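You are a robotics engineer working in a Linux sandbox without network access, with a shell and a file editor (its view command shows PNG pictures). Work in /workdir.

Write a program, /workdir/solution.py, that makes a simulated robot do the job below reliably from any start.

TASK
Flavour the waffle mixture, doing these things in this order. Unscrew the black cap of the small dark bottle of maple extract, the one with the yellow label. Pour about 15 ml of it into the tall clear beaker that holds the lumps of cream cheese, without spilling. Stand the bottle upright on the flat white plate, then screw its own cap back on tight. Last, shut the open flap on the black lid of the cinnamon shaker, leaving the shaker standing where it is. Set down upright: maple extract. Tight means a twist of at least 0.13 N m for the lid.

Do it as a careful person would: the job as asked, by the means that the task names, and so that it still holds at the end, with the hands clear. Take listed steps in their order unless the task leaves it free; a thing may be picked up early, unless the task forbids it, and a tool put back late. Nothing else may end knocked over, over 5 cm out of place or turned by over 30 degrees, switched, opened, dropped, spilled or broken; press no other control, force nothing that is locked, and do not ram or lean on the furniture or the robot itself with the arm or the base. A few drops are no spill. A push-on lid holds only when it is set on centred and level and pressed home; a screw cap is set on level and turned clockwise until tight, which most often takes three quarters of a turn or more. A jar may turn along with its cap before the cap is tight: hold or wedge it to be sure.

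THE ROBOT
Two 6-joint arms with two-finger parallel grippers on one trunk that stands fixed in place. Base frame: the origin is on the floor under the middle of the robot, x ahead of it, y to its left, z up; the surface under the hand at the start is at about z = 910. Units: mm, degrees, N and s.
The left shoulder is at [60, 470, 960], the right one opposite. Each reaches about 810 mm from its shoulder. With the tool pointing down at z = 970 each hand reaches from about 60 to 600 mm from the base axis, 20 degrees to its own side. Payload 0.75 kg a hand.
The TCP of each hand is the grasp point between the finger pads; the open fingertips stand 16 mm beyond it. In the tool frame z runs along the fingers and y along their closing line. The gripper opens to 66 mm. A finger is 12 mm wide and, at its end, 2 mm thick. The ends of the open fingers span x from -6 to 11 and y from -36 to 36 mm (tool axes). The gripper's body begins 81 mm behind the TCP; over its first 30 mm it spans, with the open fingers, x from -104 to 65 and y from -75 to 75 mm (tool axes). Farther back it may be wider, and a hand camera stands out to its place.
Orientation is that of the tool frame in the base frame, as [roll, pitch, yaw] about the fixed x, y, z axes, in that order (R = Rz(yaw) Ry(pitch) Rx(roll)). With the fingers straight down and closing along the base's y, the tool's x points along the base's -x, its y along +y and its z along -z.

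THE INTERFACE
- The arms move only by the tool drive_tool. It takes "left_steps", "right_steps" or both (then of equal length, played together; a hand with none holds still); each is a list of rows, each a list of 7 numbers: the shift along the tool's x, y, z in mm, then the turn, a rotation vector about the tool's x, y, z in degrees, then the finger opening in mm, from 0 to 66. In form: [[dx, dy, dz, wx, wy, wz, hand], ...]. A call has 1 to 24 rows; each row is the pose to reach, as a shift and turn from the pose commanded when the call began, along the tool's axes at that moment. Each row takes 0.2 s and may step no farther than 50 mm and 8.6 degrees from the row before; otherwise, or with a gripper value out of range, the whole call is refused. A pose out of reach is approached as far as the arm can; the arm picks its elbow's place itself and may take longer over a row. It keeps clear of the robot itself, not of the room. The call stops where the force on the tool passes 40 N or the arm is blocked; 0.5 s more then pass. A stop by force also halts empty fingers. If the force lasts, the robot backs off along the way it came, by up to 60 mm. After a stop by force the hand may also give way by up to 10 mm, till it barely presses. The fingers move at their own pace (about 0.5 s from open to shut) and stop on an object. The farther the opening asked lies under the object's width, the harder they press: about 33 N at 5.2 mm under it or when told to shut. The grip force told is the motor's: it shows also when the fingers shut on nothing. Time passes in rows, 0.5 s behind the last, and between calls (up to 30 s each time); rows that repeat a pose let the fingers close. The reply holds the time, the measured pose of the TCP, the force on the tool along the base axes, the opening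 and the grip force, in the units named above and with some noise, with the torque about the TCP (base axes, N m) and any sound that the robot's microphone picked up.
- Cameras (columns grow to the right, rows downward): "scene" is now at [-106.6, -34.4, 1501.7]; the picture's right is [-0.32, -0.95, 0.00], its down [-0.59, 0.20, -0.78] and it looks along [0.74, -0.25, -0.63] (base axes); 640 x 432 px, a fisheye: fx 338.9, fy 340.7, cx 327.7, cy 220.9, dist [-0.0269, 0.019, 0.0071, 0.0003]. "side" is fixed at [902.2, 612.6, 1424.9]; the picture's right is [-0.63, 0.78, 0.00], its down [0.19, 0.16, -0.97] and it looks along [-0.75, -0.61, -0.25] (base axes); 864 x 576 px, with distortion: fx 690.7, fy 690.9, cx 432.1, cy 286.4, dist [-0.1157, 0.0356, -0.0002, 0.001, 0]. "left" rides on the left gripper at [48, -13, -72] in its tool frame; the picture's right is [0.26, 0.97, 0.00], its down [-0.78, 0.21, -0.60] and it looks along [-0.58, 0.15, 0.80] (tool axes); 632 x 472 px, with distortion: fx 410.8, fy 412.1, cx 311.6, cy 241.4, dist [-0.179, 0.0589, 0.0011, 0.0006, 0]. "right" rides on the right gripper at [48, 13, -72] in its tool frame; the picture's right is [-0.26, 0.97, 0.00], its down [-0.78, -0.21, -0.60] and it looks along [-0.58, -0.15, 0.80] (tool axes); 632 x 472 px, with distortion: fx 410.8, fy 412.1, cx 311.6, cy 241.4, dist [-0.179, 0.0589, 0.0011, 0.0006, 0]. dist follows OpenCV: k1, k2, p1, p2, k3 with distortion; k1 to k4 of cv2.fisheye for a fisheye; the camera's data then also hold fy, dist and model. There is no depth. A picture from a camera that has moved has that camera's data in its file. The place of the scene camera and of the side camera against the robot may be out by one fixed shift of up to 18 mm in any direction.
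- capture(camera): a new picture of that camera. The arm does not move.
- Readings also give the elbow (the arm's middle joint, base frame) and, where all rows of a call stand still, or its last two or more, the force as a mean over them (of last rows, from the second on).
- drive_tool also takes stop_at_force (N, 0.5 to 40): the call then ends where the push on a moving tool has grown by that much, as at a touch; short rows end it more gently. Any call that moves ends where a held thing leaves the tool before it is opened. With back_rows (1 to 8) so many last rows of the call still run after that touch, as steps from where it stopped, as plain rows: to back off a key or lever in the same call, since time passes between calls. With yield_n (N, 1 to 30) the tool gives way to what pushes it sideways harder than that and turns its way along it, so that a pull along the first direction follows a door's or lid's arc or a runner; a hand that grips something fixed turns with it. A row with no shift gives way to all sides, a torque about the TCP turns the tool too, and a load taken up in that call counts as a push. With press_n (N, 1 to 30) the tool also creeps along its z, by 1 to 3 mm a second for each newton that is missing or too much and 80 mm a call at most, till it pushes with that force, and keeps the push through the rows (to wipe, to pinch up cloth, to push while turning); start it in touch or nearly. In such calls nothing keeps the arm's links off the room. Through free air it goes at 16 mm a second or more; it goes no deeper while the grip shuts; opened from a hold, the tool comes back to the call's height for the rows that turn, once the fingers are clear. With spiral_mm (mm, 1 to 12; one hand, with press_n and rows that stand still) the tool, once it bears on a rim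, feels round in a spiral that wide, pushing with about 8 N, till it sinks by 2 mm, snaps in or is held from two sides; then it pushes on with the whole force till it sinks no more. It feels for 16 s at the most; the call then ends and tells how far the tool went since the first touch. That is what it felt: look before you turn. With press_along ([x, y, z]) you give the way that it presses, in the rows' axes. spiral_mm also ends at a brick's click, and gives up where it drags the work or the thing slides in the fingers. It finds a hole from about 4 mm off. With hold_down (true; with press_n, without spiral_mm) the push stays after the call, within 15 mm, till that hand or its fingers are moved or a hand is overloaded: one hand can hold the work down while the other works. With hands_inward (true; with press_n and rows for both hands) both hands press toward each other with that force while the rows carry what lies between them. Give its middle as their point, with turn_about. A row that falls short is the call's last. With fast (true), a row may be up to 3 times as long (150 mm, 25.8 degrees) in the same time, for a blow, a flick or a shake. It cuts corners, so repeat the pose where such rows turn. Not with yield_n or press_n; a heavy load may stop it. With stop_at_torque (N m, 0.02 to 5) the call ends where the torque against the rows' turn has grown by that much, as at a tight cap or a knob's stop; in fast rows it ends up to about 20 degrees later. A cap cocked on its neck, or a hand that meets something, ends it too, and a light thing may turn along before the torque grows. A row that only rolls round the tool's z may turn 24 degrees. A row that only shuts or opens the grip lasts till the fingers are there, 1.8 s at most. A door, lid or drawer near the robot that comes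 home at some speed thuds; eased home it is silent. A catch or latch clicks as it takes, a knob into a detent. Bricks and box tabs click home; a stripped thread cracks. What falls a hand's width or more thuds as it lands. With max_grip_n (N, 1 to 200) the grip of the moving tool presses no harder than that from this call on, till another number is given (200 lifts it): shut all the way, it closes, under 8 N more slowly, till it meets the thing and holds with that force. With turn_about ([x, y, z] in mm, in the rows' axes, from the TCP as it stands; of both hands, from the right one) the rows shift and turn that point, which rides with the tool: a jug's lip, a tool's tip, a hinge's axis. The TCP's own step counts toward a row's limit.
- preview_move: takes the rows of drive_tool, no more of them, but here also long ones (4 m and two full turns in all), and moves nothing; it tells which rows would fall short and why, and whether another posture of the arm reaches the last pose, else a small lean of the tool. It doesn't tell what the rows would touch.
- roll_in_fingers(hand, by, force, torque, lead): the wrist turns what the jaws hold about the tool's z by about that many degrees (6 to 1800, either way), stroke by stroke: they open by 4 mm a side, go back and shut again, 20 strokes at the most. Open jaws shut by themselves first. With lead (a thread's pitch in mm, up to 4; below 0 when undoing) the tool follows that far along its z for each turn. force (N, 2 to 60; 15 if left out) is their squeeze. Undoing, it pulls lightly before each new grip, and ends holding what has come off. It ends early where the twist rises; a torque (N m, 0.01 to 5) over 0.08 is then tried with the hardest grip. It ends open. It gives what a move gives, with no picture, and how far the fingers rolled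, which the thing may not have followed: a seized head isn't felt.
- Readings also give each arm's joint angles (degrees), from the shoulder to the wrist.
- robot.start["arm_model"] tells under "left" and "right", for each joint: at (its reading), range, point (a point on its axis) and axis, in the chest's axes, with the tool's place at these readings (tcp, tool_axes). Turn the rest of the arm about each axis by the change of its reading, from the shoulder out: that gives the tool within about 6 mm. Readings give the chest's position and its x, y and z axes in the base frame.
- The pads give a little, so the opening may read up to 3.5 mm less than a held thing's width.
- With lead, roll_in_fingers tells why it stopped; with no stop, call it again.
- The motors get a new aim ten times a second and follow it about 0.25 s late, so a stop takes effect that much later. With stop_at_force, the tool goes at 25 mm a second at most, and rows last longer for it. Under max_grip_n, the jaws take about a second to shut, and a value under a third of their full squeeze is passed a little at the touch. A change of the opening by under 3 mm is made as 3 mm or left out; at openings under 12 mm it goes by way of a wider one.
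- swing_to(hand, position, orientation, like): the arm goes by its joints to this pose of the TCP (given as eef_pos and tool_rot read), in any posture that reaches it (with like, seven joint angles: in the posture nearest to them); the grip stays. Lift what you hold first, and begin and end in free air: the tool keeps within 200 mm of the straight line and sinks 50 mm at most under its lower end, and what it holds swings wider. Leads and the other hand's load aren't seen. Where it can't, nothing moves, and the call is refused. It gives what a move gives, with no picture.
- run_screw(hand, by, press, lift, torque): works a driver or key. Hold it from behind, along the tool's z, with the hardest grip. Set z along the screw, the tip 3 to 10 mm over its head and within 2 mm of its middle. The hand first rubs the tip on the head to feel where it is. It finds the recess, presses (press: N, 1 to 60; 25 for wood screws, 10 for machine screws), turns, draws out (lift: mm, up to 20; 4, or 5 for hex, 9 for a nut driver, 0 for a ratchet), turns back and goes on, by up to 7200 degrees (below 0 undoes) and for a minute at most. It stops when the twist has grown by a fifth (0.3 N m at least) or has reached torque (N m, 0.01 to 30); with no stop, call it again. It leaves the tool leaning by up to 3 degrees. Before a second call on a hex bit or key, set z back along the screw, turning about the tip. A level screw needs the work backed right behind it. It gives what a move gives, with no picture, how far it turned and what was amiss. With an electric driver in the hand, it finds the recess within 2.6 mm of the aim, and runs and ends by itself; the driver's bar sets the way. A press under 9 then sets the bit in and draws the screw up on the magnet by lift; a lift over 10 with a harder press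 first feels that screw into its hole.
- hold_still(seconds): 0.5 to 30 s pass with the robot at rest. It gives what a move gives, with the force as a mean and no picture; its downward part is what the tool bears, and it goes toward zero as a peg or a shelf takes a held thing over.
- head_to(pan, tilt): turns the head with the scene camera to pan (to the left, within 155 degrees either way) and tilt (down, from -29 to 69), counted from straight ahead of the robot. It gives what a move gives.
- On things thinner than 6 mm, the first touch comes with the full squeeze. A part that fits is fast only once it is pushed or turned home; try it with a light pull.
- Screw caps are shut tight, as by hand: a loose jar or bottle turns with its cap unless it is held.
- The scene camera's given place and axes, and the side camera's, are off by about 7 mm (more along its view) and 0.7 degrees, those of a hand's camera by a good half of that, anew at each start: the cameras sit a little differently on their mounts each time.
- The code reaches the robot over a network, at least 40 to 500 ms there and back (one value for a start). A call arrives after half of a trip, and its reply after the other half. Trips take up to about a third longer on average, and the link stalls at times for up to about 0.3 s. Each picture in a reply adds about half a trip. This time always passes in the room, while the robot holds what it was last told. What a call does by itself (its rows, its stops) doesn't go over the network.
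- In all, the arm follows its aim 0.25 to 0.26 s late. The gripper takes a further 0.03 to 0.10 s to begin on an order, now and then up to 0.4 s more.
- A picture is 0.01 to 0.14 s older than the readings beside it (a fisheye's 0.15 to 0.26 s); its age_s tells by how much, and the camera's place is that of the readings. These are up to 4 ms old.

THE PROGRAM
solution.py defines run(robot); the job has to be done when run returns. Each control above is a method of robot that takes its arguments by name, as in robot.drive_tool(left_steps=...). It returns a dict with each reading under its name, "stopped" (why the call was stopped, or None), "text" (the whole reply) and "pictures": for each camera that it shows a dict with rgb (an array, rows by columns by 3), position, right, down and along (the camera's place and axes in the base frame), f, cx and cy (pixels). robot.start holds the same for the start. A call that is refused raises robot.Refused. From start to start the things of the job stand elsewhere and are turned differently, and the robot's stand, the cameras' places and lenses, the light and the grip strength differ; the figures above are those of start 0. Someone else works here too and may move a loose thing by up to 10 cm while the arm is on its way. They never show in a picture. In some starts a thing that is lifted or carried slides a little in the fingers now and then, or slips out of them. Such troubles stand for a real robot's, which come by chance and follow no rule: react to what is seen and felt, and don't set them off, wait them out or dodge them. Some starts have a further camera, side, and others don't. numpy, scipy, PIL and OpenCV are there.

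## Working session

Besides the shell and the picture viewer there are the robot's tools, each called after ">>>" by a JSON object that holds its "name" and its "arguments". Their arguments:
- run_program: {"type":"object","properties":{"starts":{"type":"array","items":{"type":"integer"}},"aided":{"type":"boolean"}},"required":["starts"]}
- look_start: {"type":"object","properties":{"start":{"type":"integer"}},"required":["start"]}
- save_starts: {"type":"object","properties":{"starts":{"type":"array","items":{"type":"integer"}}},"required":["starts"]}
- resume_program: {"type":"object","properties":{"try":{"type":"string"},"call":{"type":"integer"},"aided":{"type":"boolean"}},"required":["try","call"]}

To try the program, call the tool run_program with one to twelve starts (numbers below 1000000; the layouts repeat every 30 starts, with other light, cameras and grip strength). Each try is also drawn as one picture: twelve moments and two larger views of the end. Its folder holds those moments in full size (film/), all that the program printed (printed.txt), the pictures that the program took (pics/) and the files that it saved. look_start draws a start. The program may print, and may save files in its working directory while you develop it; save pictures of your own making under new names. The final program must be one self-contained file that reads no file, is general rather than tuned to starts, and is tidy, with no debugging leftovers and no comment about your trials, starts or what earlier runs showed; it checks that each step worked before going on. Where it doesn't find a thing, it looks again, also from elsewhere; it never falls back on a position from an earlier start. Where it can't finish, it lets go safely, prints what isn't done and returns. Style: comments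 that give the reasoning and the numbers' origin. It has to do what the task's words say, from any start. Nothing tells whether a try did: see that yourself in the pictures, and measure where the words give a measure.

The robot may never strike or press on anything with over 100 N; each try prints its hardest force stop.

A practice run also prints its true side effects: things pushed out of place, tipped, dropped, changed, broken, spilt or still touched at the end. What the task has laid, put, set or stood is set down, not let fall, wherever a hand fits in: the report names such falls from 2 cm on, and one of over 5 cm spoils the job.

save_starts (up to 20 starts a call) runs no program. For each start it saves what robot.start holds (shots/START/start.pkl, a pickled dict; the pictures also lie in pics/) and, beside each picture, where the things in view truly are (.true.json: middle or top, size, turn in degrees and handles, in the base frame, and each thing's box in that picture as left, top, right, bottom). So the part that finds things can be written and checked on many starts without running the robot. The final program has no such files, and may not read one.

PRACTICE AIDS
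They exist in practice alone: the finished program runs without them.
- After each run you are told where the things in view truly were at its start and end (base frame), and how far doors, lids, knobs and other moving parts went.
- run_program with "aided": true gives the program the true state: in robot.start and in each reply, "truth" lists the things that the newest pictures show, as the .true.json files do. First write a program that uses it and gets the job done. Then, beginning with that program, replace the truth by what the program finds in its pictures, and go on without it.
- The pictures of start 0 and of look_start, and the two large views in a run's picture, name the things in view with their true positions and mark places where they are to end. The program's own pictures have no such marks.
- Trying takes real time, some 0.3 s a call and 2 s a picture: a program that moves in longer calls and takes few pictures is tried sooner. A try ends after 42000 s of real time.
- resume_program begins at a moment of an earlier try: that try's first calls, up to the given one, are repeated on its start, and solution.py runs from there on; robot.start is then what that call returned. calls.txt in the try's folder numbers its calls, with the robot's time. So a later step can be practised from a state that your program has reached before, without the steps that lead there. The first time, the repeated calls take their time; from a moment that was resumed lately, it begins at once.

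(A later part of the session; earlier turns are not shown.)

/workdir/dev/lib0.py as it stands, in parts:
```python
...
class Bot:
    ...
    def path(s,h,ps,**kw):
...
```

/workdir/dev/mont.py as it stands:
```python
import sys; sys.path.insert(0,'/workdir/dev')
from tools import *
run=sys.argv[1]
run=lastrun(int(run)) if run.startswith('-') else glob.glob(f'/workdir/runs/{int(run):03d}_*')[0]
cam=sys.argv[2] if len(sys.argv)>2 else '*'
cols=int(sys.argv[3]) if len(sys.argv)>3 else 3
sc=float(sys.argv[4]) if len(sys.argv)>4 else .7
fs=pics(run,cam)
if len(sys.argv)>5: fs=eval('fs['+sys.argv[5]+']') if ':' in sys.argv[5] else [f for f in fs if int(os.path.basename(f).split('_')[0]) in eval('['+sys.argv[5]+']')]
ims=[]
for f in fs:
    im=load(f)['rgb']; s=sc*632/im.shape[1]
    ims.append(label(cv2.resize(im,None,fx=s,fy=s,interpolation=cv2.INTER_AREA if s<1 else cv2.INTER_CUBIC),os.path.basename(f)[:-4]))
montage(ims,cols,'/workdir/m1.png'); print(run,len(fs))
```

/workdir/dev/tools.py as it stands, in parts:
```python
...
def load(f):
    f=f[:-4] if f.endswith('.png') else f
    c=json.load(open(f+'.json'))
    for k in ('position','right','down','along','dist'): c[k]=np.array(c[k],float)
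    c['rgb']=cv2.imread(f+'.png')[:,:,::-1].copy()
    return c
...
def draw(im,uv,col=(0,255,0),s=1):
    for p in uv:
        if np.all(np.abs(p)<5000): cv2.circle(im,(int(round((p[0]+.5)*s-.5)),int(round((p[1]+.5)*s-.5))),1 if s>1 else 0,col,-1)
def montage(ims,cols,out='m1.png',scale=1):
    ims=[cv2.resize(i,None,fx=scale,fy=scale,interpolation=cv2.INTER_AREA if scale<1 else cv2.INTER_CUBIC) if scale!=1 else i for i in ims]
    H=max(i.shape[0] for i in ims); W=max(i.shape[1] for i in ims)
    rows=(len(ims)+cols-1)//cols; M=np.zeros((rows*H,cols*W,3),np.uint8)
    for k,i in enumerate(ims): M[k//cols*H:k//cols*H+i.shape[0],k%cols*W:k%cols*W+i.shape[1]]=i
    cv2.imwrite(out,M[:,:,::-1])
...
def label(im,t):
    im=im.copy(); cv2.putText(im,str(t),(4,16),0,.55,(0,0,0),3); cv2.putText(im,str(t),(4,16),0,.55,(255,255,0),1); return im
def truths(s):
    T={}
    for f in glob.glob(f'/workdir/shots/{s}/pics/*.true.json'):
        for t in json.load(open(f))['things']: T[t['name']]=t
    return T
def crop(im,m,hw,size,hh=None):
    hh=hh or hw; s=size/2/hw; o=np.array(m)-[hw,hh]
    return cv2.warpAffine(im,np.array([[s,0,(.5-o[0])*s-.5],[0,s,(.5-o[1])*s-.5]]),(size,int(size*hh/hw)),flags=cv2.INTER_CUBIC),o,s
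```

>>> {"name": "run_program", "arguments": {"starts": [5], "aided": true}}

```text
start 5: the program ran to its end; ended at 62 s after 55 calls; force stops 0; side effects: none; picture: runs/019_start5/film.png
truly, at the start (base frame, mm): maple extract bottle middle [349.0, -127.0, 955.0], turned -50.0 degrees; mixing beaker middle [424.0, 46.0, 1005.0], turned -7.0 degrees; side plate middle [327.0, -289.0, 920.0], turned -146.0 degrees; cinnamon shaker flap middle [379.0, 180.0, 1055.0], turned to 88.0 degrees (shut 0.0, open 110.0); tongs middle [514.0, -431.0, 925.0], turned -90.0 degrees; cinnamon shaker cap middle [380.0, 180.0, 1029.0], turned -90.0 degrees; cereal bowl middle [564.0, 377.0, 962.0], turned -90.0 degrees; cinnamon shaker middle [380.0, 180.0, 972.0], turned -90.0 degrees; lid middle [349.0, -127.0, 995.0], turned -50.0 degrees; stick blender middle [575.0, -341.0, 940.0], turned -90.0 degrees; blender button middle [575.0, -232.0, 969.0], slid to -0.0 (shut 0.0, open 3.0)
truly, at the end (base frame, mm): maple extract bottle middle [349.0, -127.0, 955.0], turned -50.0 degrees; mixing beaker middle [424.0, 46.0, 1005.0], turned -7.0 degrees; side plate middle [327.0, -289.0, 920.0], turned -146.0 degrees; cinnamon shaker flap middle [366.0, 181.0, 1041.0], turned to -0.0 degrees (shut 0.0, open 110.0); cinnamon shaker cap middle [380.0, 181.0, 1029.0], turned -90.0 degrees; cinnamon shaker middle [380.0, 181.0, 972.0], turned -90.0 degrees; cream cheese slice middle [422.0, 31.0, 971.0]; cream cheese lump middle [420.0, 46.0, 939.0]; tongs middle [514.0, -431.0, 925.0], turned -90.0 degrees; teaspoon measure middle [595.0, 137.0, 935.0], turned 166.0 degrees; cereal bowl middle [564.0, 377.0, 962.0], turned -90.0 degrees; sweetener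 bottle cap middle [518.0, -15.0, 917.0], turned -90.0 degrees; lid middle [349.0, -127.0, 995.0], turned -50.0 degrees; half teaspoon measure middle [620.0, 157.0, 933.0], turned 160.0 degrees; amber sweetener bottle middle [649.0, 94.0, 976.0], turned -90.0 degrees; tablespoon measure middle [631.0, 185.0, 938.0], turned 173.0 degrees
truly, parts that move: cinnamon shaker flap turns from 0 (shut) to 110 (open) degrees: 88 at the start, -0 to 88 on the way, -0 at the end; blender button slides from 0 (shut) to 3 (open) mm: -0 at the start, -0 to -0 on the way, -0 at the end; cutlery drawer slides from 0 (shut) to 360 (open) mm: 0 at the start, 0 to 0 on the way, 0 at the end
 t 16.6 left [ 405.6  180.3 1082.7] cmd-meas [-4.8  3.4 15.4] [-1.6 -1.   0.2] F [16.4, -13.2, 7.8] T [0.28, 0.14, 0.0] gap 0.0 25.7 q [40.0, 19.3, 0.0, 59.3, 0.0, 101.0, 39.8]
[21.1  2.2 42.3] [17.7, -13.9, 9.2] flap 88.0 shaker [380.0, 180.0, 972.0] tilt 0 yaw -90.0
[15.2  1.8 42.5] [16.7, -13.6, 8.0] flap 88.0 shaker [380.0, 180.0, 972.0] tilt 0 yaw -90.0
[10.4  0.9 41.6] [16.9, -14.3, 8.4] flap 88.0 shaker [380.0, 180.0, 972.0] tilt 0 yaw -90.0
[ 5.5  1.7 42.3] [15.6, -13.5, 8.2] flap 82.6 shaker [380.0, 180.0, 972.0] tilt 0 yaw -90.0
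[ 1.1  1.5 41. ] [16.9, -13.3, 8.6] flap 72.3 shaker [380.0, 180.0, 972.0] tilt 0 yaw -90.0
[-4.3  1.1 41.2] [16.5, -13.6, 9.2] flap 61.9 shaker [380.0, 180.0, 972.0] tilt 0 yaw -90.0
[-8.8  1.6 41.2] [15.5, -13.9, 7.9] flap 53.7 shaker [380.0, 180.0, 972.0] tilt 0 yaw -90.0
[-14.9   0.8  41. ] [14.8, -13.2, 8.7] flap 45.5 shaker [380.0, 180.0, 972.0] tilt 0 yaw -90.0
[-19.3   1.4  40.8] [15.0, -14.0, 6.9] flap 44.1 shaker [380.0, 180.0, 972.0] tilt 0 yaw -90.0
[-24.6   1.   39.7] [14.8, -12.8, 7.4] flap 42.9 shaker [380.0, 180.0, 972.0] tilt 0 yaw -90.0
[-26.1   1.2  35.2] [13.8, -13.3, 8.0] flap 32.6 shaker [380.0, 180.0, 972.0] tilt 0 yaw -90.0
[-26.3   1.3  32.4] [9.5, -7.4, 4.9] flap 27.7 shaker [380.0, 180.0, 972.0] tilt 0 yaw -90.0
[-26.3   1.   27.6] [12.3, -10.2, 6.8] flap 18.4 shaker [380.0, 180.0, 972.0] tilt 0 yaw -90.0
[-26.3   1.6  22.5] [11.5, -11.0, 7.1] flap 9.2 shaker [380.0, 180.0, 972.0] tilt 0 yaw -90.0
[-26.7   1.8  20.4] [11.9, -11.2, 9.3] flap 5.8 shaker [380.0, 180.0, 972.0] tilt 0 yaw -90.0
[-27.    1.8  19.6] [9.6, -11.2, 13.4] flap 4.6 shaker [380.0, 180.0, 972.0] tilt 0 yaw -90.0
[-27.4   2.3  17.1] [8.1, -7.9, 13.1] flap -0.0 shaker [380.0, 180.0, 972.0] tilt 0 yaw -90.0
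    > left joints allow a turn about the tool's z of: [220.0, -130.0]
    > heard: click
    > left joints allow a turn about the tool's z of: [220.0, -130.0]
    > heard: click
flap -0.0 shaker [380.0, 181.0, 972.0] tilt 0 yaw -90.0
```

```bash
cd /workdir; head -12 runs/019_start5/printed.txt; python3 dev/mont.py 19 left 3 .7
```

```text
 t 16.6 left [ 405.6  180.3 1082.7] cmd-meas [-4.8  3.4 15.4] [-1.6 -1.   0.2] F [16.4, -13.2, 7.8] T [0.28, 0.14, 0.0] gap 0.0 25.7 q [40.0, 19.3, 0.0, 59.3, 0.0, 101.0, 39.8]
[21.1  2.2 42.3] [17.7, -13.9, 9.2] flap 88.0 shaker [380.0, 180.0, 972.0] tilt 0 yaw -90.0
[15.2  1.8 42.5] [16.7, -13.6, 8.0] flap 88.0 shaker [380.0, 180.0, 972.0] tilt 0 yaw -90.0
[10.4  0.9 41.6] [16.9, -14.3, 8.4] flap 88.0 shaker [380.0, 180.0, 972.0] tilt 0 yaw -90.0
[ 5.5  1.7 42.3] [15.6, -13.5, 8.2] flap 82.6 shaker [380.0, 180.0, 972.0] tilt 0 yaw -90.0
[ 1.1  1.5 41. ] [16.9, -13.3, 8.6] flap 72.3 shaker [380.0, 180.0, 972.0] tilt 0 yaw -90.0
[-4.3  1.1 41.2] [16.5, -13.6, 9.2] flap 61.9 shaker [380.0, 180.0, 972.0] tilt 0 yaw -90.0
[-8.8  1.6 41.2] [15.5, -13.9, 7.9] flap 53.7 shaker [380.0, 180.0, 972.0] tilt 0 yaw -90.0
[-14.9   0.8  41. ] [14.8, -13.2, 8.7] flap 45.5 shaker [380.0, 180.0, 972.0] tilt 0 yaw -90.0
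[-19.3   1.4  40.8] [15.0, -14.0, 6.9] flap 44.1 shaker [380.0, 180.0, 972.0] tilt 0 yaw -90.0
[-24.6   1.   39.7] [14.8, -12.8, 7.4] flap 42.9 shaker [380.0, 180.0, 972.0] tilt 0 yaw -90.0
[-26.1   1.2  35.2] [13.8, -13.3, 8.0] flap 32.6 shaker [380.0, 180.0, 972.0] tilt 0 yaw -90.0
/workdir/runs/019_start5 9
```

View /workdir/m1.png

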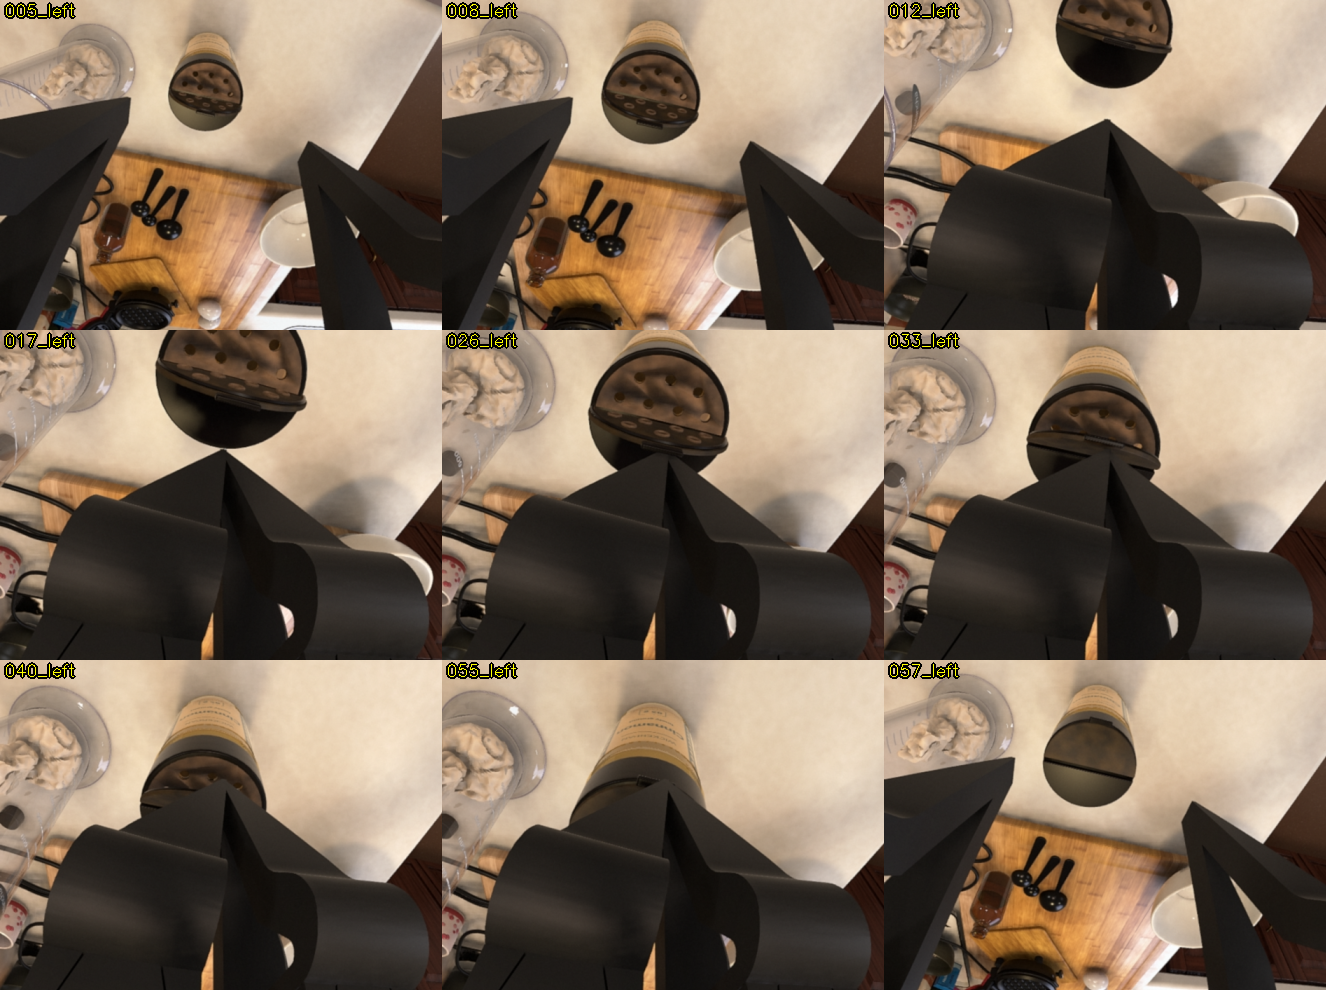

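```bash
cd /workdir; grep -E '^[0-9]+ ' runs/009_start5/printed.txt | cut -c1-100; python3 - <<'E'
import sys; sys.path.insert(0,'/workdir/dev')
from tools import *
ims=[]
for n in (108,110,116,118,121,126,128):
    c=load(f'runs/009_start5/pics/{n}_right'); ims.append(label(crop(c['rgb'],(335,110),90,390,110)[0],n))
c=load('runs/009_start5/pics/124_left'); ims.append(cv2.resize(c['rgb'],None,fx=.61,fy=.61))
montage(ims,4)
E
```

```text
40 104.4 [0.6, -18.0, 39.1] 38 [373.0, 5.0, 1170.0]
50 107.6 [1.0, -17.9, 48.3] 48 [374.0, 6.0, 1167.0]
55 110.5 [1.4, -18.0, 53.0] 53 [375.0, 6.0, 1166.0]
60 113.4 [0.6, -18.1, 58.9] 58 [374.0, 5.0, 1165.0]
65 116.4 [0.6, -18.1, 64.0] 63 [374.0, 5.0, 1164.0]
70 119.4 [0.3, -17.9, 69.5] 69 [374.0, 5.0, 1162.0]
75 122.3 [2.0, -17.9, 73.0] 74 [376.0, 7.0, 1161.0]
80 125.3 [0.2, -17.9, 79.5] 78 [375.0, 6.0, 1160.0]
85 130.1 [1.3, -18.0, 83.5] 84 [376.0, 7.0, 1159.0]
90 133.0 [1.5, -17.9, 88.1] 88 [376.0, 7.0, 1158.0]
95 136.0 [0.3, -18.0, 94.6] 94 [375.0, 6.0, 1157.0]
100 140.8 [-0.3, -18.0, 100.0] 99 [375.0, 5.0, 1156.0]
105 143.7 [1.0, -17.9, 103.5] 103 [376.0, 6.0, 1155.0]
```

View /workdir/m1.png

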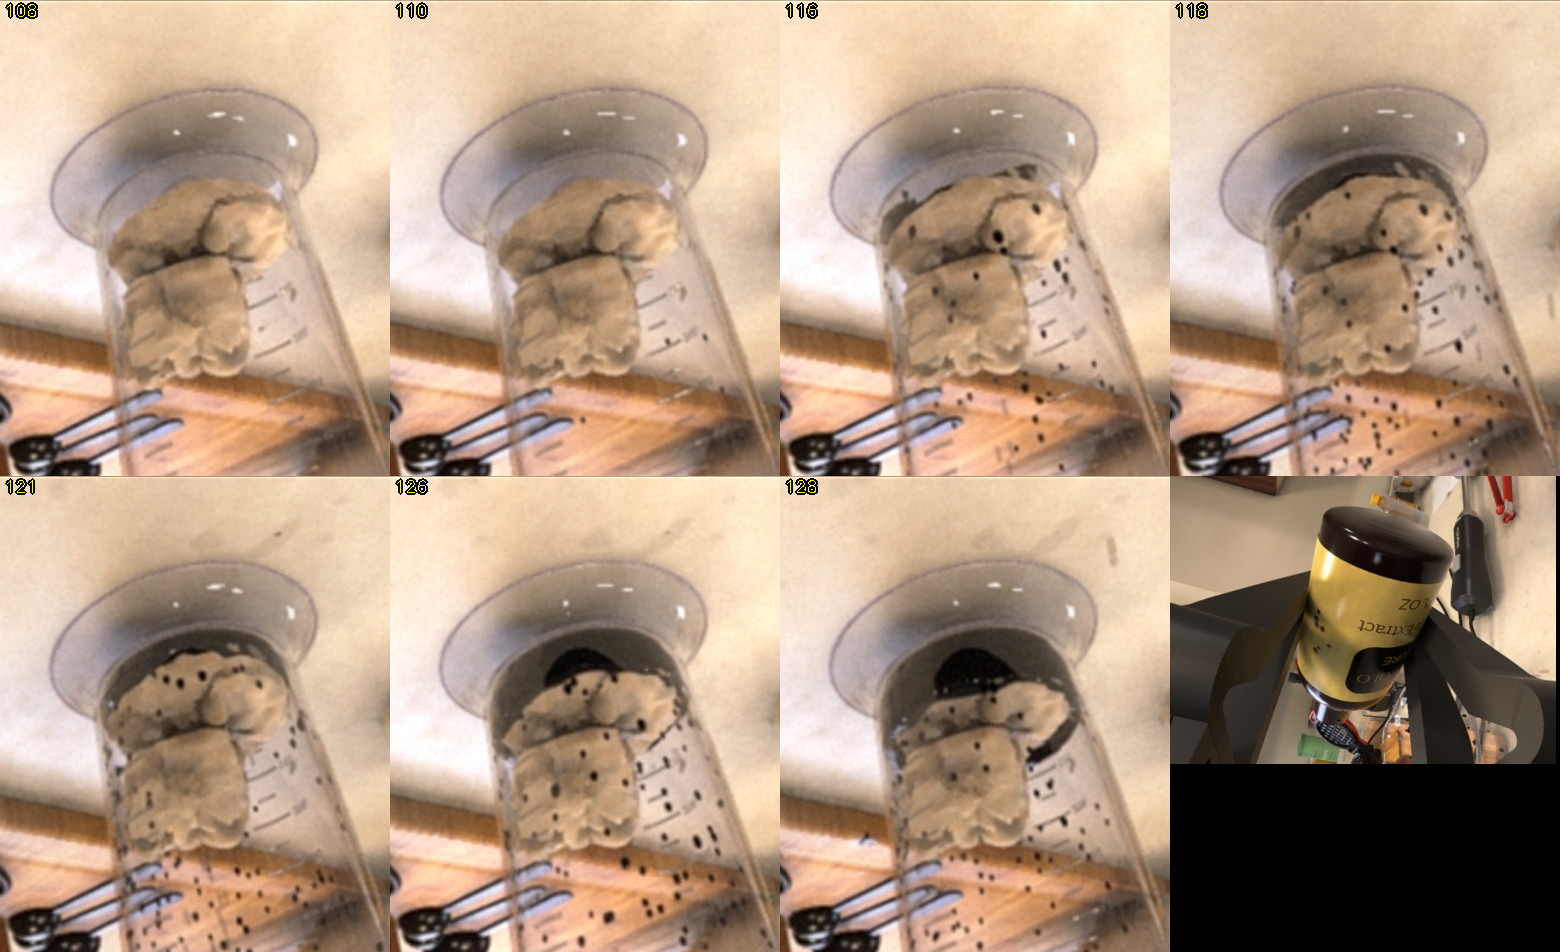

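```bash
mkdir -p /workdir/src; cd /workdir; cat > src/a_head.py <<'E'
"""Flavour the waffle mixture with maple extract.

The right hand lifts the bottle by its cap, the left hand holds its body while the cap is
unscrewed and then pours, watched by the right hand's camera. The right hand takes the open
bottle back by its neck, stands it on the plate and screws the cap on. The left hand shuts the
shaker's flap.

Units are mm, degrees and newtons; places are in the robot's base frame.
"""
import itertools
import math

import cv2
import numpy as np
from scipy.spatial.transform import Rotation

UP = np.array([0.0, 0.0, 1.0])
COUNTER = 910.0  # height of the work top, as given


class Trouble(Exception):
    """A step has failed in a way that trying again has not mended."""


# ---------------------------------------------------------------------------------- geometry

def norm(v):
    return float(np.linalg.norm(v))


def unit(v):
    v = np.asarray(v, float)
    return v / (np.linalg.norm(v, axis=-1, keepdims=True) + 1e-12)


def flat(v):
    return np.array([v[0], v[1], 0.0])


def at_height(p, z):
    return np.array([p[0], p[1], z], float)


def heading(azimuth):
    return np.array([math.cos(math.radians(azimuth)), math.sin(math.radians(azimuth)), 0.0])


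def bearing(v):
    return math.degrees(math.atan2(v[1], v[0]))


def matrix(rotation_vector):
    return Rotation.from_rotvec(rotation_vector, degrees=True).as_matrix()


def vector(rotation_matrix):
    return Rotation.from_matrix(rotation_matrix).as_rotvec(degrees=True)


def between(a, b):
    """The shortest rotation that takes direction a to direction b."""
    return Rotation.align_vectors([b], [a])[0].as_matrix()


def aim(azimuth, pitch, roll=0.0):
    """Tool axes with the fingers toward azimuth, pitch under the horizon; at roll 0 they close
    level and the camera is underneath."""
    z = heading(azimuth) * math.cos(math.radians(pitch)) - UP * math.sin(math.radians(pitch))
    y = heading(azimuth + 90)
    return np.column_stack([np.cross(y, z), y, z]) @ matrix(UP * roll)

E
cat > src/b_vision.py <<'E'

# ------------------------------------------------------------------------------------ vision
# Every thing of the job is a body of revolution. It is found by laying its outline over the
# picture and asking each piece of the outline for the kind of edge that belongs there.

DARK, YELLOW, TAN, GREY, WHITE, LINE = range(6)  # what lies inside an edge; LINE is a thin dark line


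class Shape:
    """profile: (radius, height, edge kind of the stretch that begins there), from the foot up.
    rings: (radius, height, kind, side), level circles whose inside is above (-1), below (1) or
    toward the axis (0). A clear body hides nothing of itself."""

    def __init__(self, profile, rings=(), clear=False, step=2.5):
        self.profile = np.array([p[:2] for p in profile], float).reshape(-1, 2)
        self.kinds = [p[2] for p in profile]
        self.rings, self.clear, self.step = rings, clear, step
        self.middle = max([p[1] for p in list(profile) + list(rings)]) / 2
        self.known = {}

    def outline(self, out, up):
        """Points, outward directions and kinds of the edges seen from (out, 0, up)."""
        key = (round(math.degrees(math.atan2(up - self.middle, out))),
               round(20 * math.log(math.hypot(out, up - self.middle))))
        if key not in self.known:
            self.known[key] = self.trace(np.array([max(out, 1.0), 0.0, up]))
        return self.known[key]

    def trace(self, eye):
        parts = []

        def add(radius, height, angle, tangent, outward, kind):
            """tangent and outward are given as (radial, around, up)."""
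            radius, height, angle = np.broadcast_arrays(radius, height, angle)
            c, s = np.cos(angle), np.sin(angle)
            turned = [np.column_stack([v[0] * c - v[1] * s, v[0] * s + v[1] * c, v[2] + 0 * c])
                      for v in (tangent, outward)]
            parts.append((np.column_stack([radius * c, radius * s, height]), *turned,
                          np.full(len(c), kind)))

        def around(radius):
            return np.linspace(-np.pi, np.pi, 2 * int(np.pi * radius / self.step), endpoint=False)

        runs = np.diff(self.profile, axis=0)
        normals = unit(runs[:, ::-1] * [1, -1])
        for i, (run, normal) in enumerate(zip(runs, normals)):
            radius, height = self.profile[i]
            if self.kinds[i] is None:
                continue
            # A cone's limb lies where its normal is square to the line of sight.
            grazing = normal[0] * radius + normal[1] * (height - eye[2])
            if abs(grazing) < abs(normal[0] * eye[0]):
                count = max(1, int(norm(run) / self.step))
                along = (np.arange(count) + 0.5) / count
                for side in (-1, 1):
                    add(radius + along * run[0], height + along * run[1],
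                        side * math.acos(grazing / (normal[0] * eye[0])),
                        (run[0], 0, run[1]), (normal[0], 0, normal[1]), self.kinds[i])
            # A convex corner shows where only one of its two faces looks at the eye.
            if i and runs[i - 1, 0] * run[1] > runs[i - 1, 1] * run[0]:
                angle = around(radius)
                before, after = (n[0] * (eye[0] * np.cos(angle) - radius) + n[1] * (eye[2] - height)
                                 for n in (normals[i - 1], normal))
                mean = normals[i - 1] + normal
                add(radius, height, angle[before * after < 0], (0, 1, 0), (mean[0], 0, mean[1]),
                    self.kinds[i])
        for radius, height, kind, side in self.rings:
            angle = around(radius)
            if side:  # a ring painted on the wall is seen on the near side alone
                angle = angle[np.cos(angle) > radius / eye[0] + 0.15]
            add(radius, height, angle, (0, 1, 0), (1 - abs(side), 0, side), kind)

        points, tangents, outward, kinds = map(np.concatenate, zip(*parts))
        sight = unit(eye - points)
        across = unit(np.cross(tangents, sight))
        across *= np.sign((across * outward).sum(1))[:, None]
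        seen = np.ones(len(points), bool)
        if not self.clear:
            ray = points[:, None] + sight[:, None] * np.arange(2, 90, 1.5)[:, None]
            heights = self.profile[:, 1] + 1e-6 * np.arange(len(self.profile))
            wall = np.interp(ray[..., 2], heights, self.profile[:, 0], left=0, right=0)
            seen = (np.hypot(ray[..., 0], ray[..., 1]) > wall - 0.3).all(1)
        return points[seen], across[seen], kinds[seen]


# Sizes are measured from pictures of the things themselves.
BOTTLE_RADIUS, BOTTLE_HEIGHT, CAPPED_HEIGHT, CAP_HEIGHT = 20.0, 91.0, 94.0, 18.0
GLASS = [(0, 0, DARK), (17.6, 0, DARK), (20.1, 2.5, DARK), (20.1, 6.3, YELLOW), (20.1, 55.2, DARK),
         (18.7, 61.6, DARK), (15.1, 65.6, DARK), (11.9, 69.5, DARK), (8.5, 74, DARK)]
LABEL = [(20.1, 6.3, YELLOW, -1), (20.1, 55.2, YELLOW, 1)]
CAPPED = Shape(GLASS + [(8.5, 76.3, DARK), (11.3, 76.3, DARK), (11.3, 93, DARK), (10.3, 94, DARK),
                        (0, 94, None)], LABEL)
UNCAPPED = Shape(GLASS + [(8.5, 91, DARK), (0, 91, None)], LABEL)
CAP = Shape([(0, 0, DARK), (11.3, 0, DARK), (11.3, 16.8, DARK), (10.3, 17.8, DARK), (0, 17.8, None)],
            step=1.5)
BEAKER_RADIUS, BEAKER_HEIGHT = 58.0, 190.0  # with the spout
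BEAKER = Shape([(33, 14, LINE), (49, 188, None)], [(47, 2, GREY, 0), (49.5, 189, LINE, 0)],
               clear=True, step=6)
PLATE_RADIUS, PLATE_HEIGHT, PLATE_FLOOR = 85.0, 20.0, 7.0
PLATE = Shape([], [(84.5, 19, WHITE, 0)], clear=True, step=6)
SHAKER_RADIUS, SHAKER_HEIGHT, FLAP_LENGTH = 31.0, 131.0, 33.0
SHAKER = Shape([(0, 0, TAN), (30.5, 2, TAN), (30.5, 98, None), (31, 106, DARK), (31, 130, DARK),
                (0, 130, None)], [(31, 106, DARK, -1)], step=4)


class Found:
    def __init__(self, foot, axis, score):
        self.foot, self.axis, self.score = foot, axis, score

    def point(self, height):
        return self.foot + self.axis * height


class View:
    """One picture with its camera, and a map for each kind of edge."""

    def __init__(self, picture):
        self.camera = picture
        self.eye = np.array(picture["position"], float)
        self.axes = np.array([picture[k] for k in ("right", "down", "along")], float)
        self.focal = float(picture["f"])
        # Colours count relative to the brightest third of the picture, which is the pale
        # counter or wall: that takes out the exposure and the colour cast.
        rgb = cv2.GaussianBlur(np.asarray(picture["rgb"], np.float32), (0, 0), 0.7)
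        sparse = rgb[::4, ::4].reshape(-1, 3)
        pale = sparse[sparse.min(1) >= np.percentile(sparse.min(1), 70)]
        self.rgb = rgb / np.maximum(np.median(pale, axis=0), 20)
        r, g, b = cv2.split(self.rgb)
        light = np.log(self.rgb.mean(2) + 0.05)
        # Each map is scaled so that a plain edge of its kind is a step of about 1.
        self.maps = {DARK: -2.5 * np.sqrt(np.minimum(self.rgb.max(2), 1) + 0.03),
                     YELLOW: 7 * np.maximum((g - b) / (g + b + 0.15)
                                            - 1.2 * np.abs(r - g) / (r + g + 0.15), 0),
                     TAN: 7 * np.maximum((r - b) / (r + b + 0.3), 0),
                     GREY: -10 * light, WHITE: 12 * light, LINE: -20 * light}

    def project(self, points):
        x, y, z = np.moveaxis((points - self.eye) @ self.axes.T, -1, 0)
        k = self.camera["dist"]
        if self.camera["model"] == "fisheye":
            radius = np.hypot(x, y) + 1e-9
            angle = np.arctan2(radius, z)
            s = angle * angle
            scale = angle * (1 + s * (k[0] + s * (k[1] + s * (k[2] + s * k[3])))) / radius
            u, v = x * scale, y * scale
        else:
            x, y = x / np.maximum(z, 1e-3), y / np.maximum(z, 1e-3)
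            s = np.minimum(x * x + y * y, 2.5)
            scale = 1 + s * (k[0] + s * (k[1] + s * k[4]))
            u = x * scale + 2 * k[2] * x * y + k[3] * (s + 2 * x * x)
            v = y * scale + k[2] * (s + 2 * y * y) + 2 * k[3] * x * y
        return np.stack([self.focal * u + self.camera["cx"],
                         self.camera["fy"] * v + self.camera["cy"]], -1)

    def hide_fingers(self, tcp, axes, gap):
        """Blank the hand's own fingers: two wedges that widen from the tips backward."""
        height, width = self.rgb.shape[:2]
        c = self.camera
        pixels = np.stack(np.meshgrid(np.arange(1.5, width, 4), np.arange(1.5, height, 4)), -1)
        lens = np.array([[c["f"], 0, c["cx"]], [0, c["fy"], c["cy"]], [0, 0, 1]], float)
        plane = cv2.undistortPoints(pixels.reshape(-1, 1, 2), lens, np.array(c["dist"], float))[:, 0]
        rays = unit(np.column_stack([plane, np.ones(len(plane))])) @ self.axes @ axes
        x, y, z = ((self.eye - tcp) @ axes + rays[:, None] * np.arange(20, 125, 2)[:, None]).T
        back, out = 17 - z, np.abs(y) - gap / 2
        hit = ((back > 0) & (out > -1) & (out < 4 + 0.40 * back)
               & (x > -7 - 0.25 * back) & (x < 7 + 0.22 * back)).any(0)
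        hit = cv2.dilate(hit.reshape(pixels.shape[:2]).astype(np.uint8), np.ones((3, 3)))
        hidden = cv2.resize(hit, (width, height), interpolation=cv2.INTER_NEAREST) > 0
        for image in (self.rgb, *self.maps.values()):
            image[hidden] = np.nan

    @staticmethod
    def sample(image, pixels):
        """Values at an array of pixel places; NaN where nothing is seen."""
        places = np.clip(pixels, -9, 9999).astype(np.float32).reshape(-1, pixels.shape[-2], 2)
        values = cv2.remap(image, places, None, cv2.INTER_LINEAR, borderValue=(math.nan,) * 4)
        return values.reshape(pixels.shape[:-1] + image.shape[2:])

    def colours(self, points):
        return self.sample(self.rgb, self.project(points))

    def edges(self, pixels, across, kinds, width):
        """How well an edge of each point's kind lies at pixels[..., point, :]."""
        strength = np.zeros(pixels.shape[:-1], np.float32)
        for kind in np.unique(kinds):
            here = pixels[..., kinds == kind, :]
            step = across[..., kinds == kind, :] * width
            inner, outer = (self.sample(self.maps[kind], p) for p in (here - step, here + step))
            if kind == LINE:
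                strength[..., kinds == kind] = self.sample(self.maps[kind], here) - np.maximum(inner, outer)
            else:
                strength[..., kinds == kind] = inner - outer
        return strength

    def lay(self, points, outward):
        pixels = self.project(points)
        return pixels, unit(self.project(points + 0.1 * outward) - pixels)

    @staticmethod
    def rate(strength, kinds):
        """One score in 0..1: every kind of edge has to be there, and enough of it in sight."""
        score = 1.0
        for kind in np.unique(kinds):
            part = np.clip(strength[..., kinds == kind], -0.3, 1)
            seen = np.maximum(np.isfinite(part).sum(-1), 0.5 * part.shape[-1])
            score = score * np.maximum(np.nansum(part, -1) / seen, 0.01)
        return score ** (1 / len(np.unique(kinds)))

    def frame(self, foot, axis):
        """Axes at a thing's foot: toward the eye, sideways, along its axis."""
        toward = unit(self.eye - foot - ((self.eye - foot) @ axis) * axis)
        return np.array([toward, np.cross(axis, toward), axis])

    def search(self, shape, centre, axis, reach, rise, allowed, count):
        """The best few places within reach of centre across the axis, and rise along it."""
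        frame = self.frame(centre, axis)
        out, _, up = frame @ (self.eye - centre)
        pixel = math.hypot(out, up - shape.middle) / self.focal  # mm that one pixel spans
        step = max(2 * pixel, reach / 70, 1.5)
        feet, scores = [], []
        for distance in np.arange(max(out - reach, step), out + reach, step):
            angle = np.arange(-np.pi, np.pi, step / distance)
            toward = np.outer(np.cos(angle), frame[0]) + np.outer(np.sin(angle), frame[1])
            level = self.eye - up * axis - distance * toward
            keep = (np.linalg.norm(level - centre, axis=1) <= reach) & allowed(level)
            if not keep.any():
                continue
            toward, level = toward[keep], level[keep]
            frames = np.stack([toward, np.cross(axis, toward), axis + 0 * toward], 1)
            for lift in np.linspace(-rise, rise, 2 * int(rise / max(step, 4)) + 1) if rise > step else [0]:
                points, outward, kinds = shape.outline(distance, up - lift)
                pixels, across = self.lay(points[::2] @ frames + (level + lift * axis)[:, None],
                                          outward[::2] @ frames)
                strength = self.edges(pixels, across, kinds[::2], max(1.6, 0.8 * step / pixel))
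                feet.append(level + lift * axis)
                scores.append(self.rate(strength, kinds[::2]))
        if not feet:
            return []
        feet, scores, best = np.concatenate(feet), np.concatenate(scores), []
        for _ in range(count):
            best.append(feet[np.argmax(scores)])
            scores[np.linalg.norm(feet - best[-1], axis=1) < 3 * step + 2] = 0
        return best

    def fit(self, shape, foot, axis, lean, rise):
        """Move the outline onto the nearest edges. lean (degrees) and rise (mm) tell how far the
        axis and the height may plausibly be off."""
        foot0, axis0 = foot, axis
        pixel = norm(self.eye - foot - axis * shape.middle) / self.focal
        widest = min(10.0, 2 + 3 / pixel)
        for span in (*np.geomspace(widest, 2.5, 5), 2.5, 0):
            frame = self.frame(foot, axis)
            local, outward, kinds = shape.outline(*(frame @ (self.eye - foot))[::2])
            points = foot + local @ frame
            pixels, across = self.lay(points, outward @ frame)
            if not span:
                strength = self.edges(pixels, across, kinds, 1.6)
                return Found(foot, axis, float(self.rate(strength, kinds)))
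            offsets = np.arange(-span, span + 0.01, 0.25)
            strength = np.nan_to_num(self.edges(pixels + offsets[:, None, None] * across, across[None],
                                                kinds, 1.4))
            peak = np.argmax(strength * np.exp(-0.5 * (offsets[:, None] / span) ** 2), 0)
            weight = np.clip(strength[peak, np.arange(len(peak))], 0, 1)
            # Five small motions: three shifts and two leans about the middle.
            arm = local - [0, 0, shape.middle]
            motions = [*frame, *(np.outer(arm[:, 2], frame[i]) - np.outer(arm[:, i], axis) for i in (0, 1))]
            slopes = np.array([((self.project(points + 0.001 * m) - pixels) * across).sum(1) / 0.001
                               for m in motions]).T
            stiffness = (2 / np.array([40, 40, rise, math.radians(lean), math.radians(lean)])) ** 2
            home = np.r_[frame @ (foot0 - foot), frame[:2] @ (axis0 - axis)]
            change = np.zeros(5)
            for scale in np.geomspace(span, 0.7, 6):
                w = weight / (1 + ((offsets[peak] - slopes @ change) / scale) ** 2)
                change = np.linalg.solve(slopes.T @ (slopes * w[:, None]) + np.diag(stiffness),
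                                         slopes.T @ (w * offsets[peak]) + stiffness * home)
            middle = foot + axis * shape.middle + change[:3] @ frame
            axis = unit(axis + change[3:] @ frame[:2])
            foot = middle - axis * shape.middle

    def find(self, shape, centre, reach, axis=UP, lean=3.0, rise=12.0, allowed=lambda feet: True):
        starts = self.search(shape, np.asarray(centre, float), axis, reach, rise, allowed, 4)
        fits = [self.fit(shape, foot, axis, lean, max(rise, 1.0)) for foot in starts]
        return max(fits, key=lambda f: f.score, default=Found(centre, axis, 0.0))

E
cat > dev/t5.py <<'E'
import sys,time; sys.path.insert(0,'/workdir/dev')
from tools import *
exec(open('src/a_head.py').read()+open('src/b_vision.py').read())
np.set_printoptions(precision=0,suppress=True)
names={'maple extract bottle':CAPPED,'mixing beaker':BEAKER,'side plate':PLATE,'cinnamon shaker':SHAKER}
for s in range(20):
    c=load(f'shots/{s}/pics/000_scene'); T=truths(s); v=View(c); line=f'{s:2d}'
    if 'cinnamon shaker' not in T: T['cinnamon shaker']={'centre':[430,130,0]}
    for n,sh in names.items():
        t=time.time(); tr=np.array([*T[n]['centre'][:2],910])
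        ok=lambda p:(p[:,0]>200)&(p[:,0]<720)&(p[:,1]>-600)&(p[:,1]<450)
        f=v.find(sh,[450,-80,910],560,lean=.5,rise=0,allowed=ok)
        g=v.find(sh,[450,-80,910],560,lean=.5,rise=0,allowed=lambda p:ok(p)&(np.linalg.norm(p-tr,axis=1)>70))
        line+=' | %4d %4d %.2f %.2f'%(*(f.foot-tr)[:2],f.score,g.score)+(' %-12s'%g.foot[:2] if g.score>.7*f.score else ' '*13)
    print(line,'%.1fs'%((time.time()-t)/2))
E
python3 dev/t5.py
```

```text
 0 |    8  -18 0.58 0.18              |   21  -11 0.39 0.18              |    4  -18 1.00 0.74 [668. 416.]  |   11  -14 0.83 0.23              0.3s
 1 |  -24   -2 0.40 0.17              |   -9  527 0.24 0.24 [409. 428.]  |  -20    3 0.83 0.82 [725. 301.]  |   29  -57 0.75 0.75 [460.  72.]  0.3s
 2 |   -5  -12 0.60 0.19              |  341   42 0.24 0.24 [657.  42.]  |   -4  -18 0.96 0.74 [656. 427.]  |    0   -6 0.81 0.23              0.4s
 3 |  -31    4 0.57 0.17              |   79 -261 0.08 0.08 [ 576. -142.] |  -28   13 0.89 0.64 [723.  52.]  |  -22   -1 0.66 0.27              0.3s
 4 |   20    0 0.54 0.20              |  356  155 0.15 0.15 [697.  93.]  |   22    0 0.87 0.65 [667. 384.]  |   19    5 0.87 0.31              0.4s
 5 |  -18   10 0.54 0.19              |  160 -225 0.08 0.08 [ 585. -180.] |  303  714 0.79 0.79 [631. 425.]  |  -15    1 0.69 0.28              0.3s
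 6 |  -15    3 0.54 0.19              |    8   -3 0.29 0.15              |  272 -286 0.73 0.73 [ 663. -600.] |  -18  -15 0.60 0.27              0.3s
 7 |  -18    5 0.55 0.15              |  169   11 0.14 0.14 [585.  47.]  |  -17    6 1.00 0.81 [624. 427.]  |  -15    1 0.77 0.25              0.2s
 8 |   -5    0 0.44 0.17              |  212    8 0.20 0.20 [663.  55.]  |   -4    4 0.95 0.83 [637. 418.]  |   -1   -2 0.76 0.30              0.2s
 9 |    5   16 0.62 0.18              |  135 -327 0.07 0.07 [ 636. -309.] |   12   15 0.98 0.75 [704. 391.]  |    4   15 0.77 0.29              0.2s
10 |   -7  -15 0.53 0.20              |  142   15 0.20 0.20 [616.  -9.]  |  -10  -14 0.88 0.74 [704. 350.]  |   -2  -16 0.79 0.20              0.3s
11 |   -1    3 0.59 0.13              |   13    0 0.09 0.08 [383. 445.]  |    0    4 0.91 0.61              |    0    3 0.80 0.32              0.3s
12 |  -11   -2 0.54 0.15              |  225   64 0.26 0.26 [704.  -0.]  |   -8    0 0.93 0.77 [685. 359.]  |   -7   -6 0.78 0.21              0.2s
13 |  -10    1 0.59 0.17              |  111  474 0.20 0.20 [482. 427.]  |   -9    5 0.90 0.78 [629. 356.]  |  -12   -8 0.66 0.26              0.2s
14 |  -17    6 0.56 0.17              |  -30   -3 0.20 0.16 [666.  49.]  |  -18   11 0.95 0.78 [696. 426.]  |   -9    1 0.77 0.22              0.2s
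15 |   -8    4 0.50 0.18              |   -5   -1 0.23 0.18 [495. 411.]  |   -8    6 0.91 0.58              |   49  -46 0.81 0.81 [479.  84.]  0.3s
16 |  -20    1 0.55 0.14              |  -25   -9 0.25 0.17              |  -14    0 1.00 0.67              |  -24    0 0.65 0.25              0.4s
17 |   -5    2 0.64 0.22              |   13    1 0.09 0.09 [408. 446.]  |   -4    5 1.00 0.75 [696. 366.]  |   -3    0 0.81 0.24              0.2s
18 |    3   10 0.61 0.17              |   16   15 0.08 0.07 [ 588. -274.] |    8    7 0.97 0.73 [657. 449.]  |    4   13 0.75 0.28              0.4s
19 |   -7    5 0.55 0.14              |  -47  -17 0.28 0.08              |   -3   13 0.96 0.58              |   -8    5 0.77 0.33              0.4s
```

```bash
cd /workdir; cat >> dev/tools.py <<'E'
def overlay(v,shape,f,size=500,gamma=1,dots=True,pad=10):
    fr=v.frame(f.foot,f.axis); X,N,K=shape.outline(*(fr@(v.eye-f.foot))[::2]); uv,n=v.lay(f.foot+X@fr,N@fr)
    st=v.edges(uv,n,K,1.6); u=np.clip(uv,[-50,-50],[700,520])
    m=(u.max(0)+u.min(0))/2; hw=np.ptp(u,axis=0).max()/2+pad
    im,o,s=crop(((np.asarray(v.camera['rgb'])/255.)**gamma*255).astype(np.uint8),m,hw,size)
    if dots:
        draw(im,(uv-o)[st>.4],(0,255,0),max(s,1.01)); draw(im,(uv-o)[st<=.4],(255,0,0),max(s,1.01)); draw(im,(uv-o)[np.isnan(st)],(0,100,255),max(s,1.01))
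    return label(im,'%.2f'%f.score)
E
cat > dev/t6.py <<'E'
import sys,time; sys.path.insert(0,'/workdir/dev')
from tools import *
exec(open('src/a_head.py').read()+open('src/b_vision.py').read())
np.set_printoptions(precision=0,suppress=True)
ims=[]
for f,p in [('runs/009_start5/pics/083_right',(424,46)),('runs/003_start5/pics/012_right',(424,46)),('shots/0/pics/000_side',(375,64)),('shots/0/pics/000_scene',(375,64)),('shots/3/pics/000_scene',(496,120)),('shots/4/pics/000_scene',(340,-63))]:
    v=View(load(f)); F=v.find(BEAKER,[*p,910],40,rise=0 if 'scene' in f else 15,lean=1); print(F.foot-[*p,910],F.axis*57,F.score); ims.append(overlay(v,BEAKER,F,520))
montage(ims,3)
E
python3 dev/t6.py
```

```text
[-1.  8.  8.] [-2. -0. 57.] 0.3087392154893089
[ 6.  9. -5.] [-1.  2. 57.] 0.2694982291979023
[ -5. -16.   1.] [-0.  0. 57.] 0.2082715728745164
[ 22. -11.  -0.] [-0. -0. 57.] 0.39234981721770906
[-38.  -2.   0.] [-1.  0. 57.] 0.08978062277819435
[-3. 15. -0.] [-0. -0. 57.] 0.13307887495039958
```

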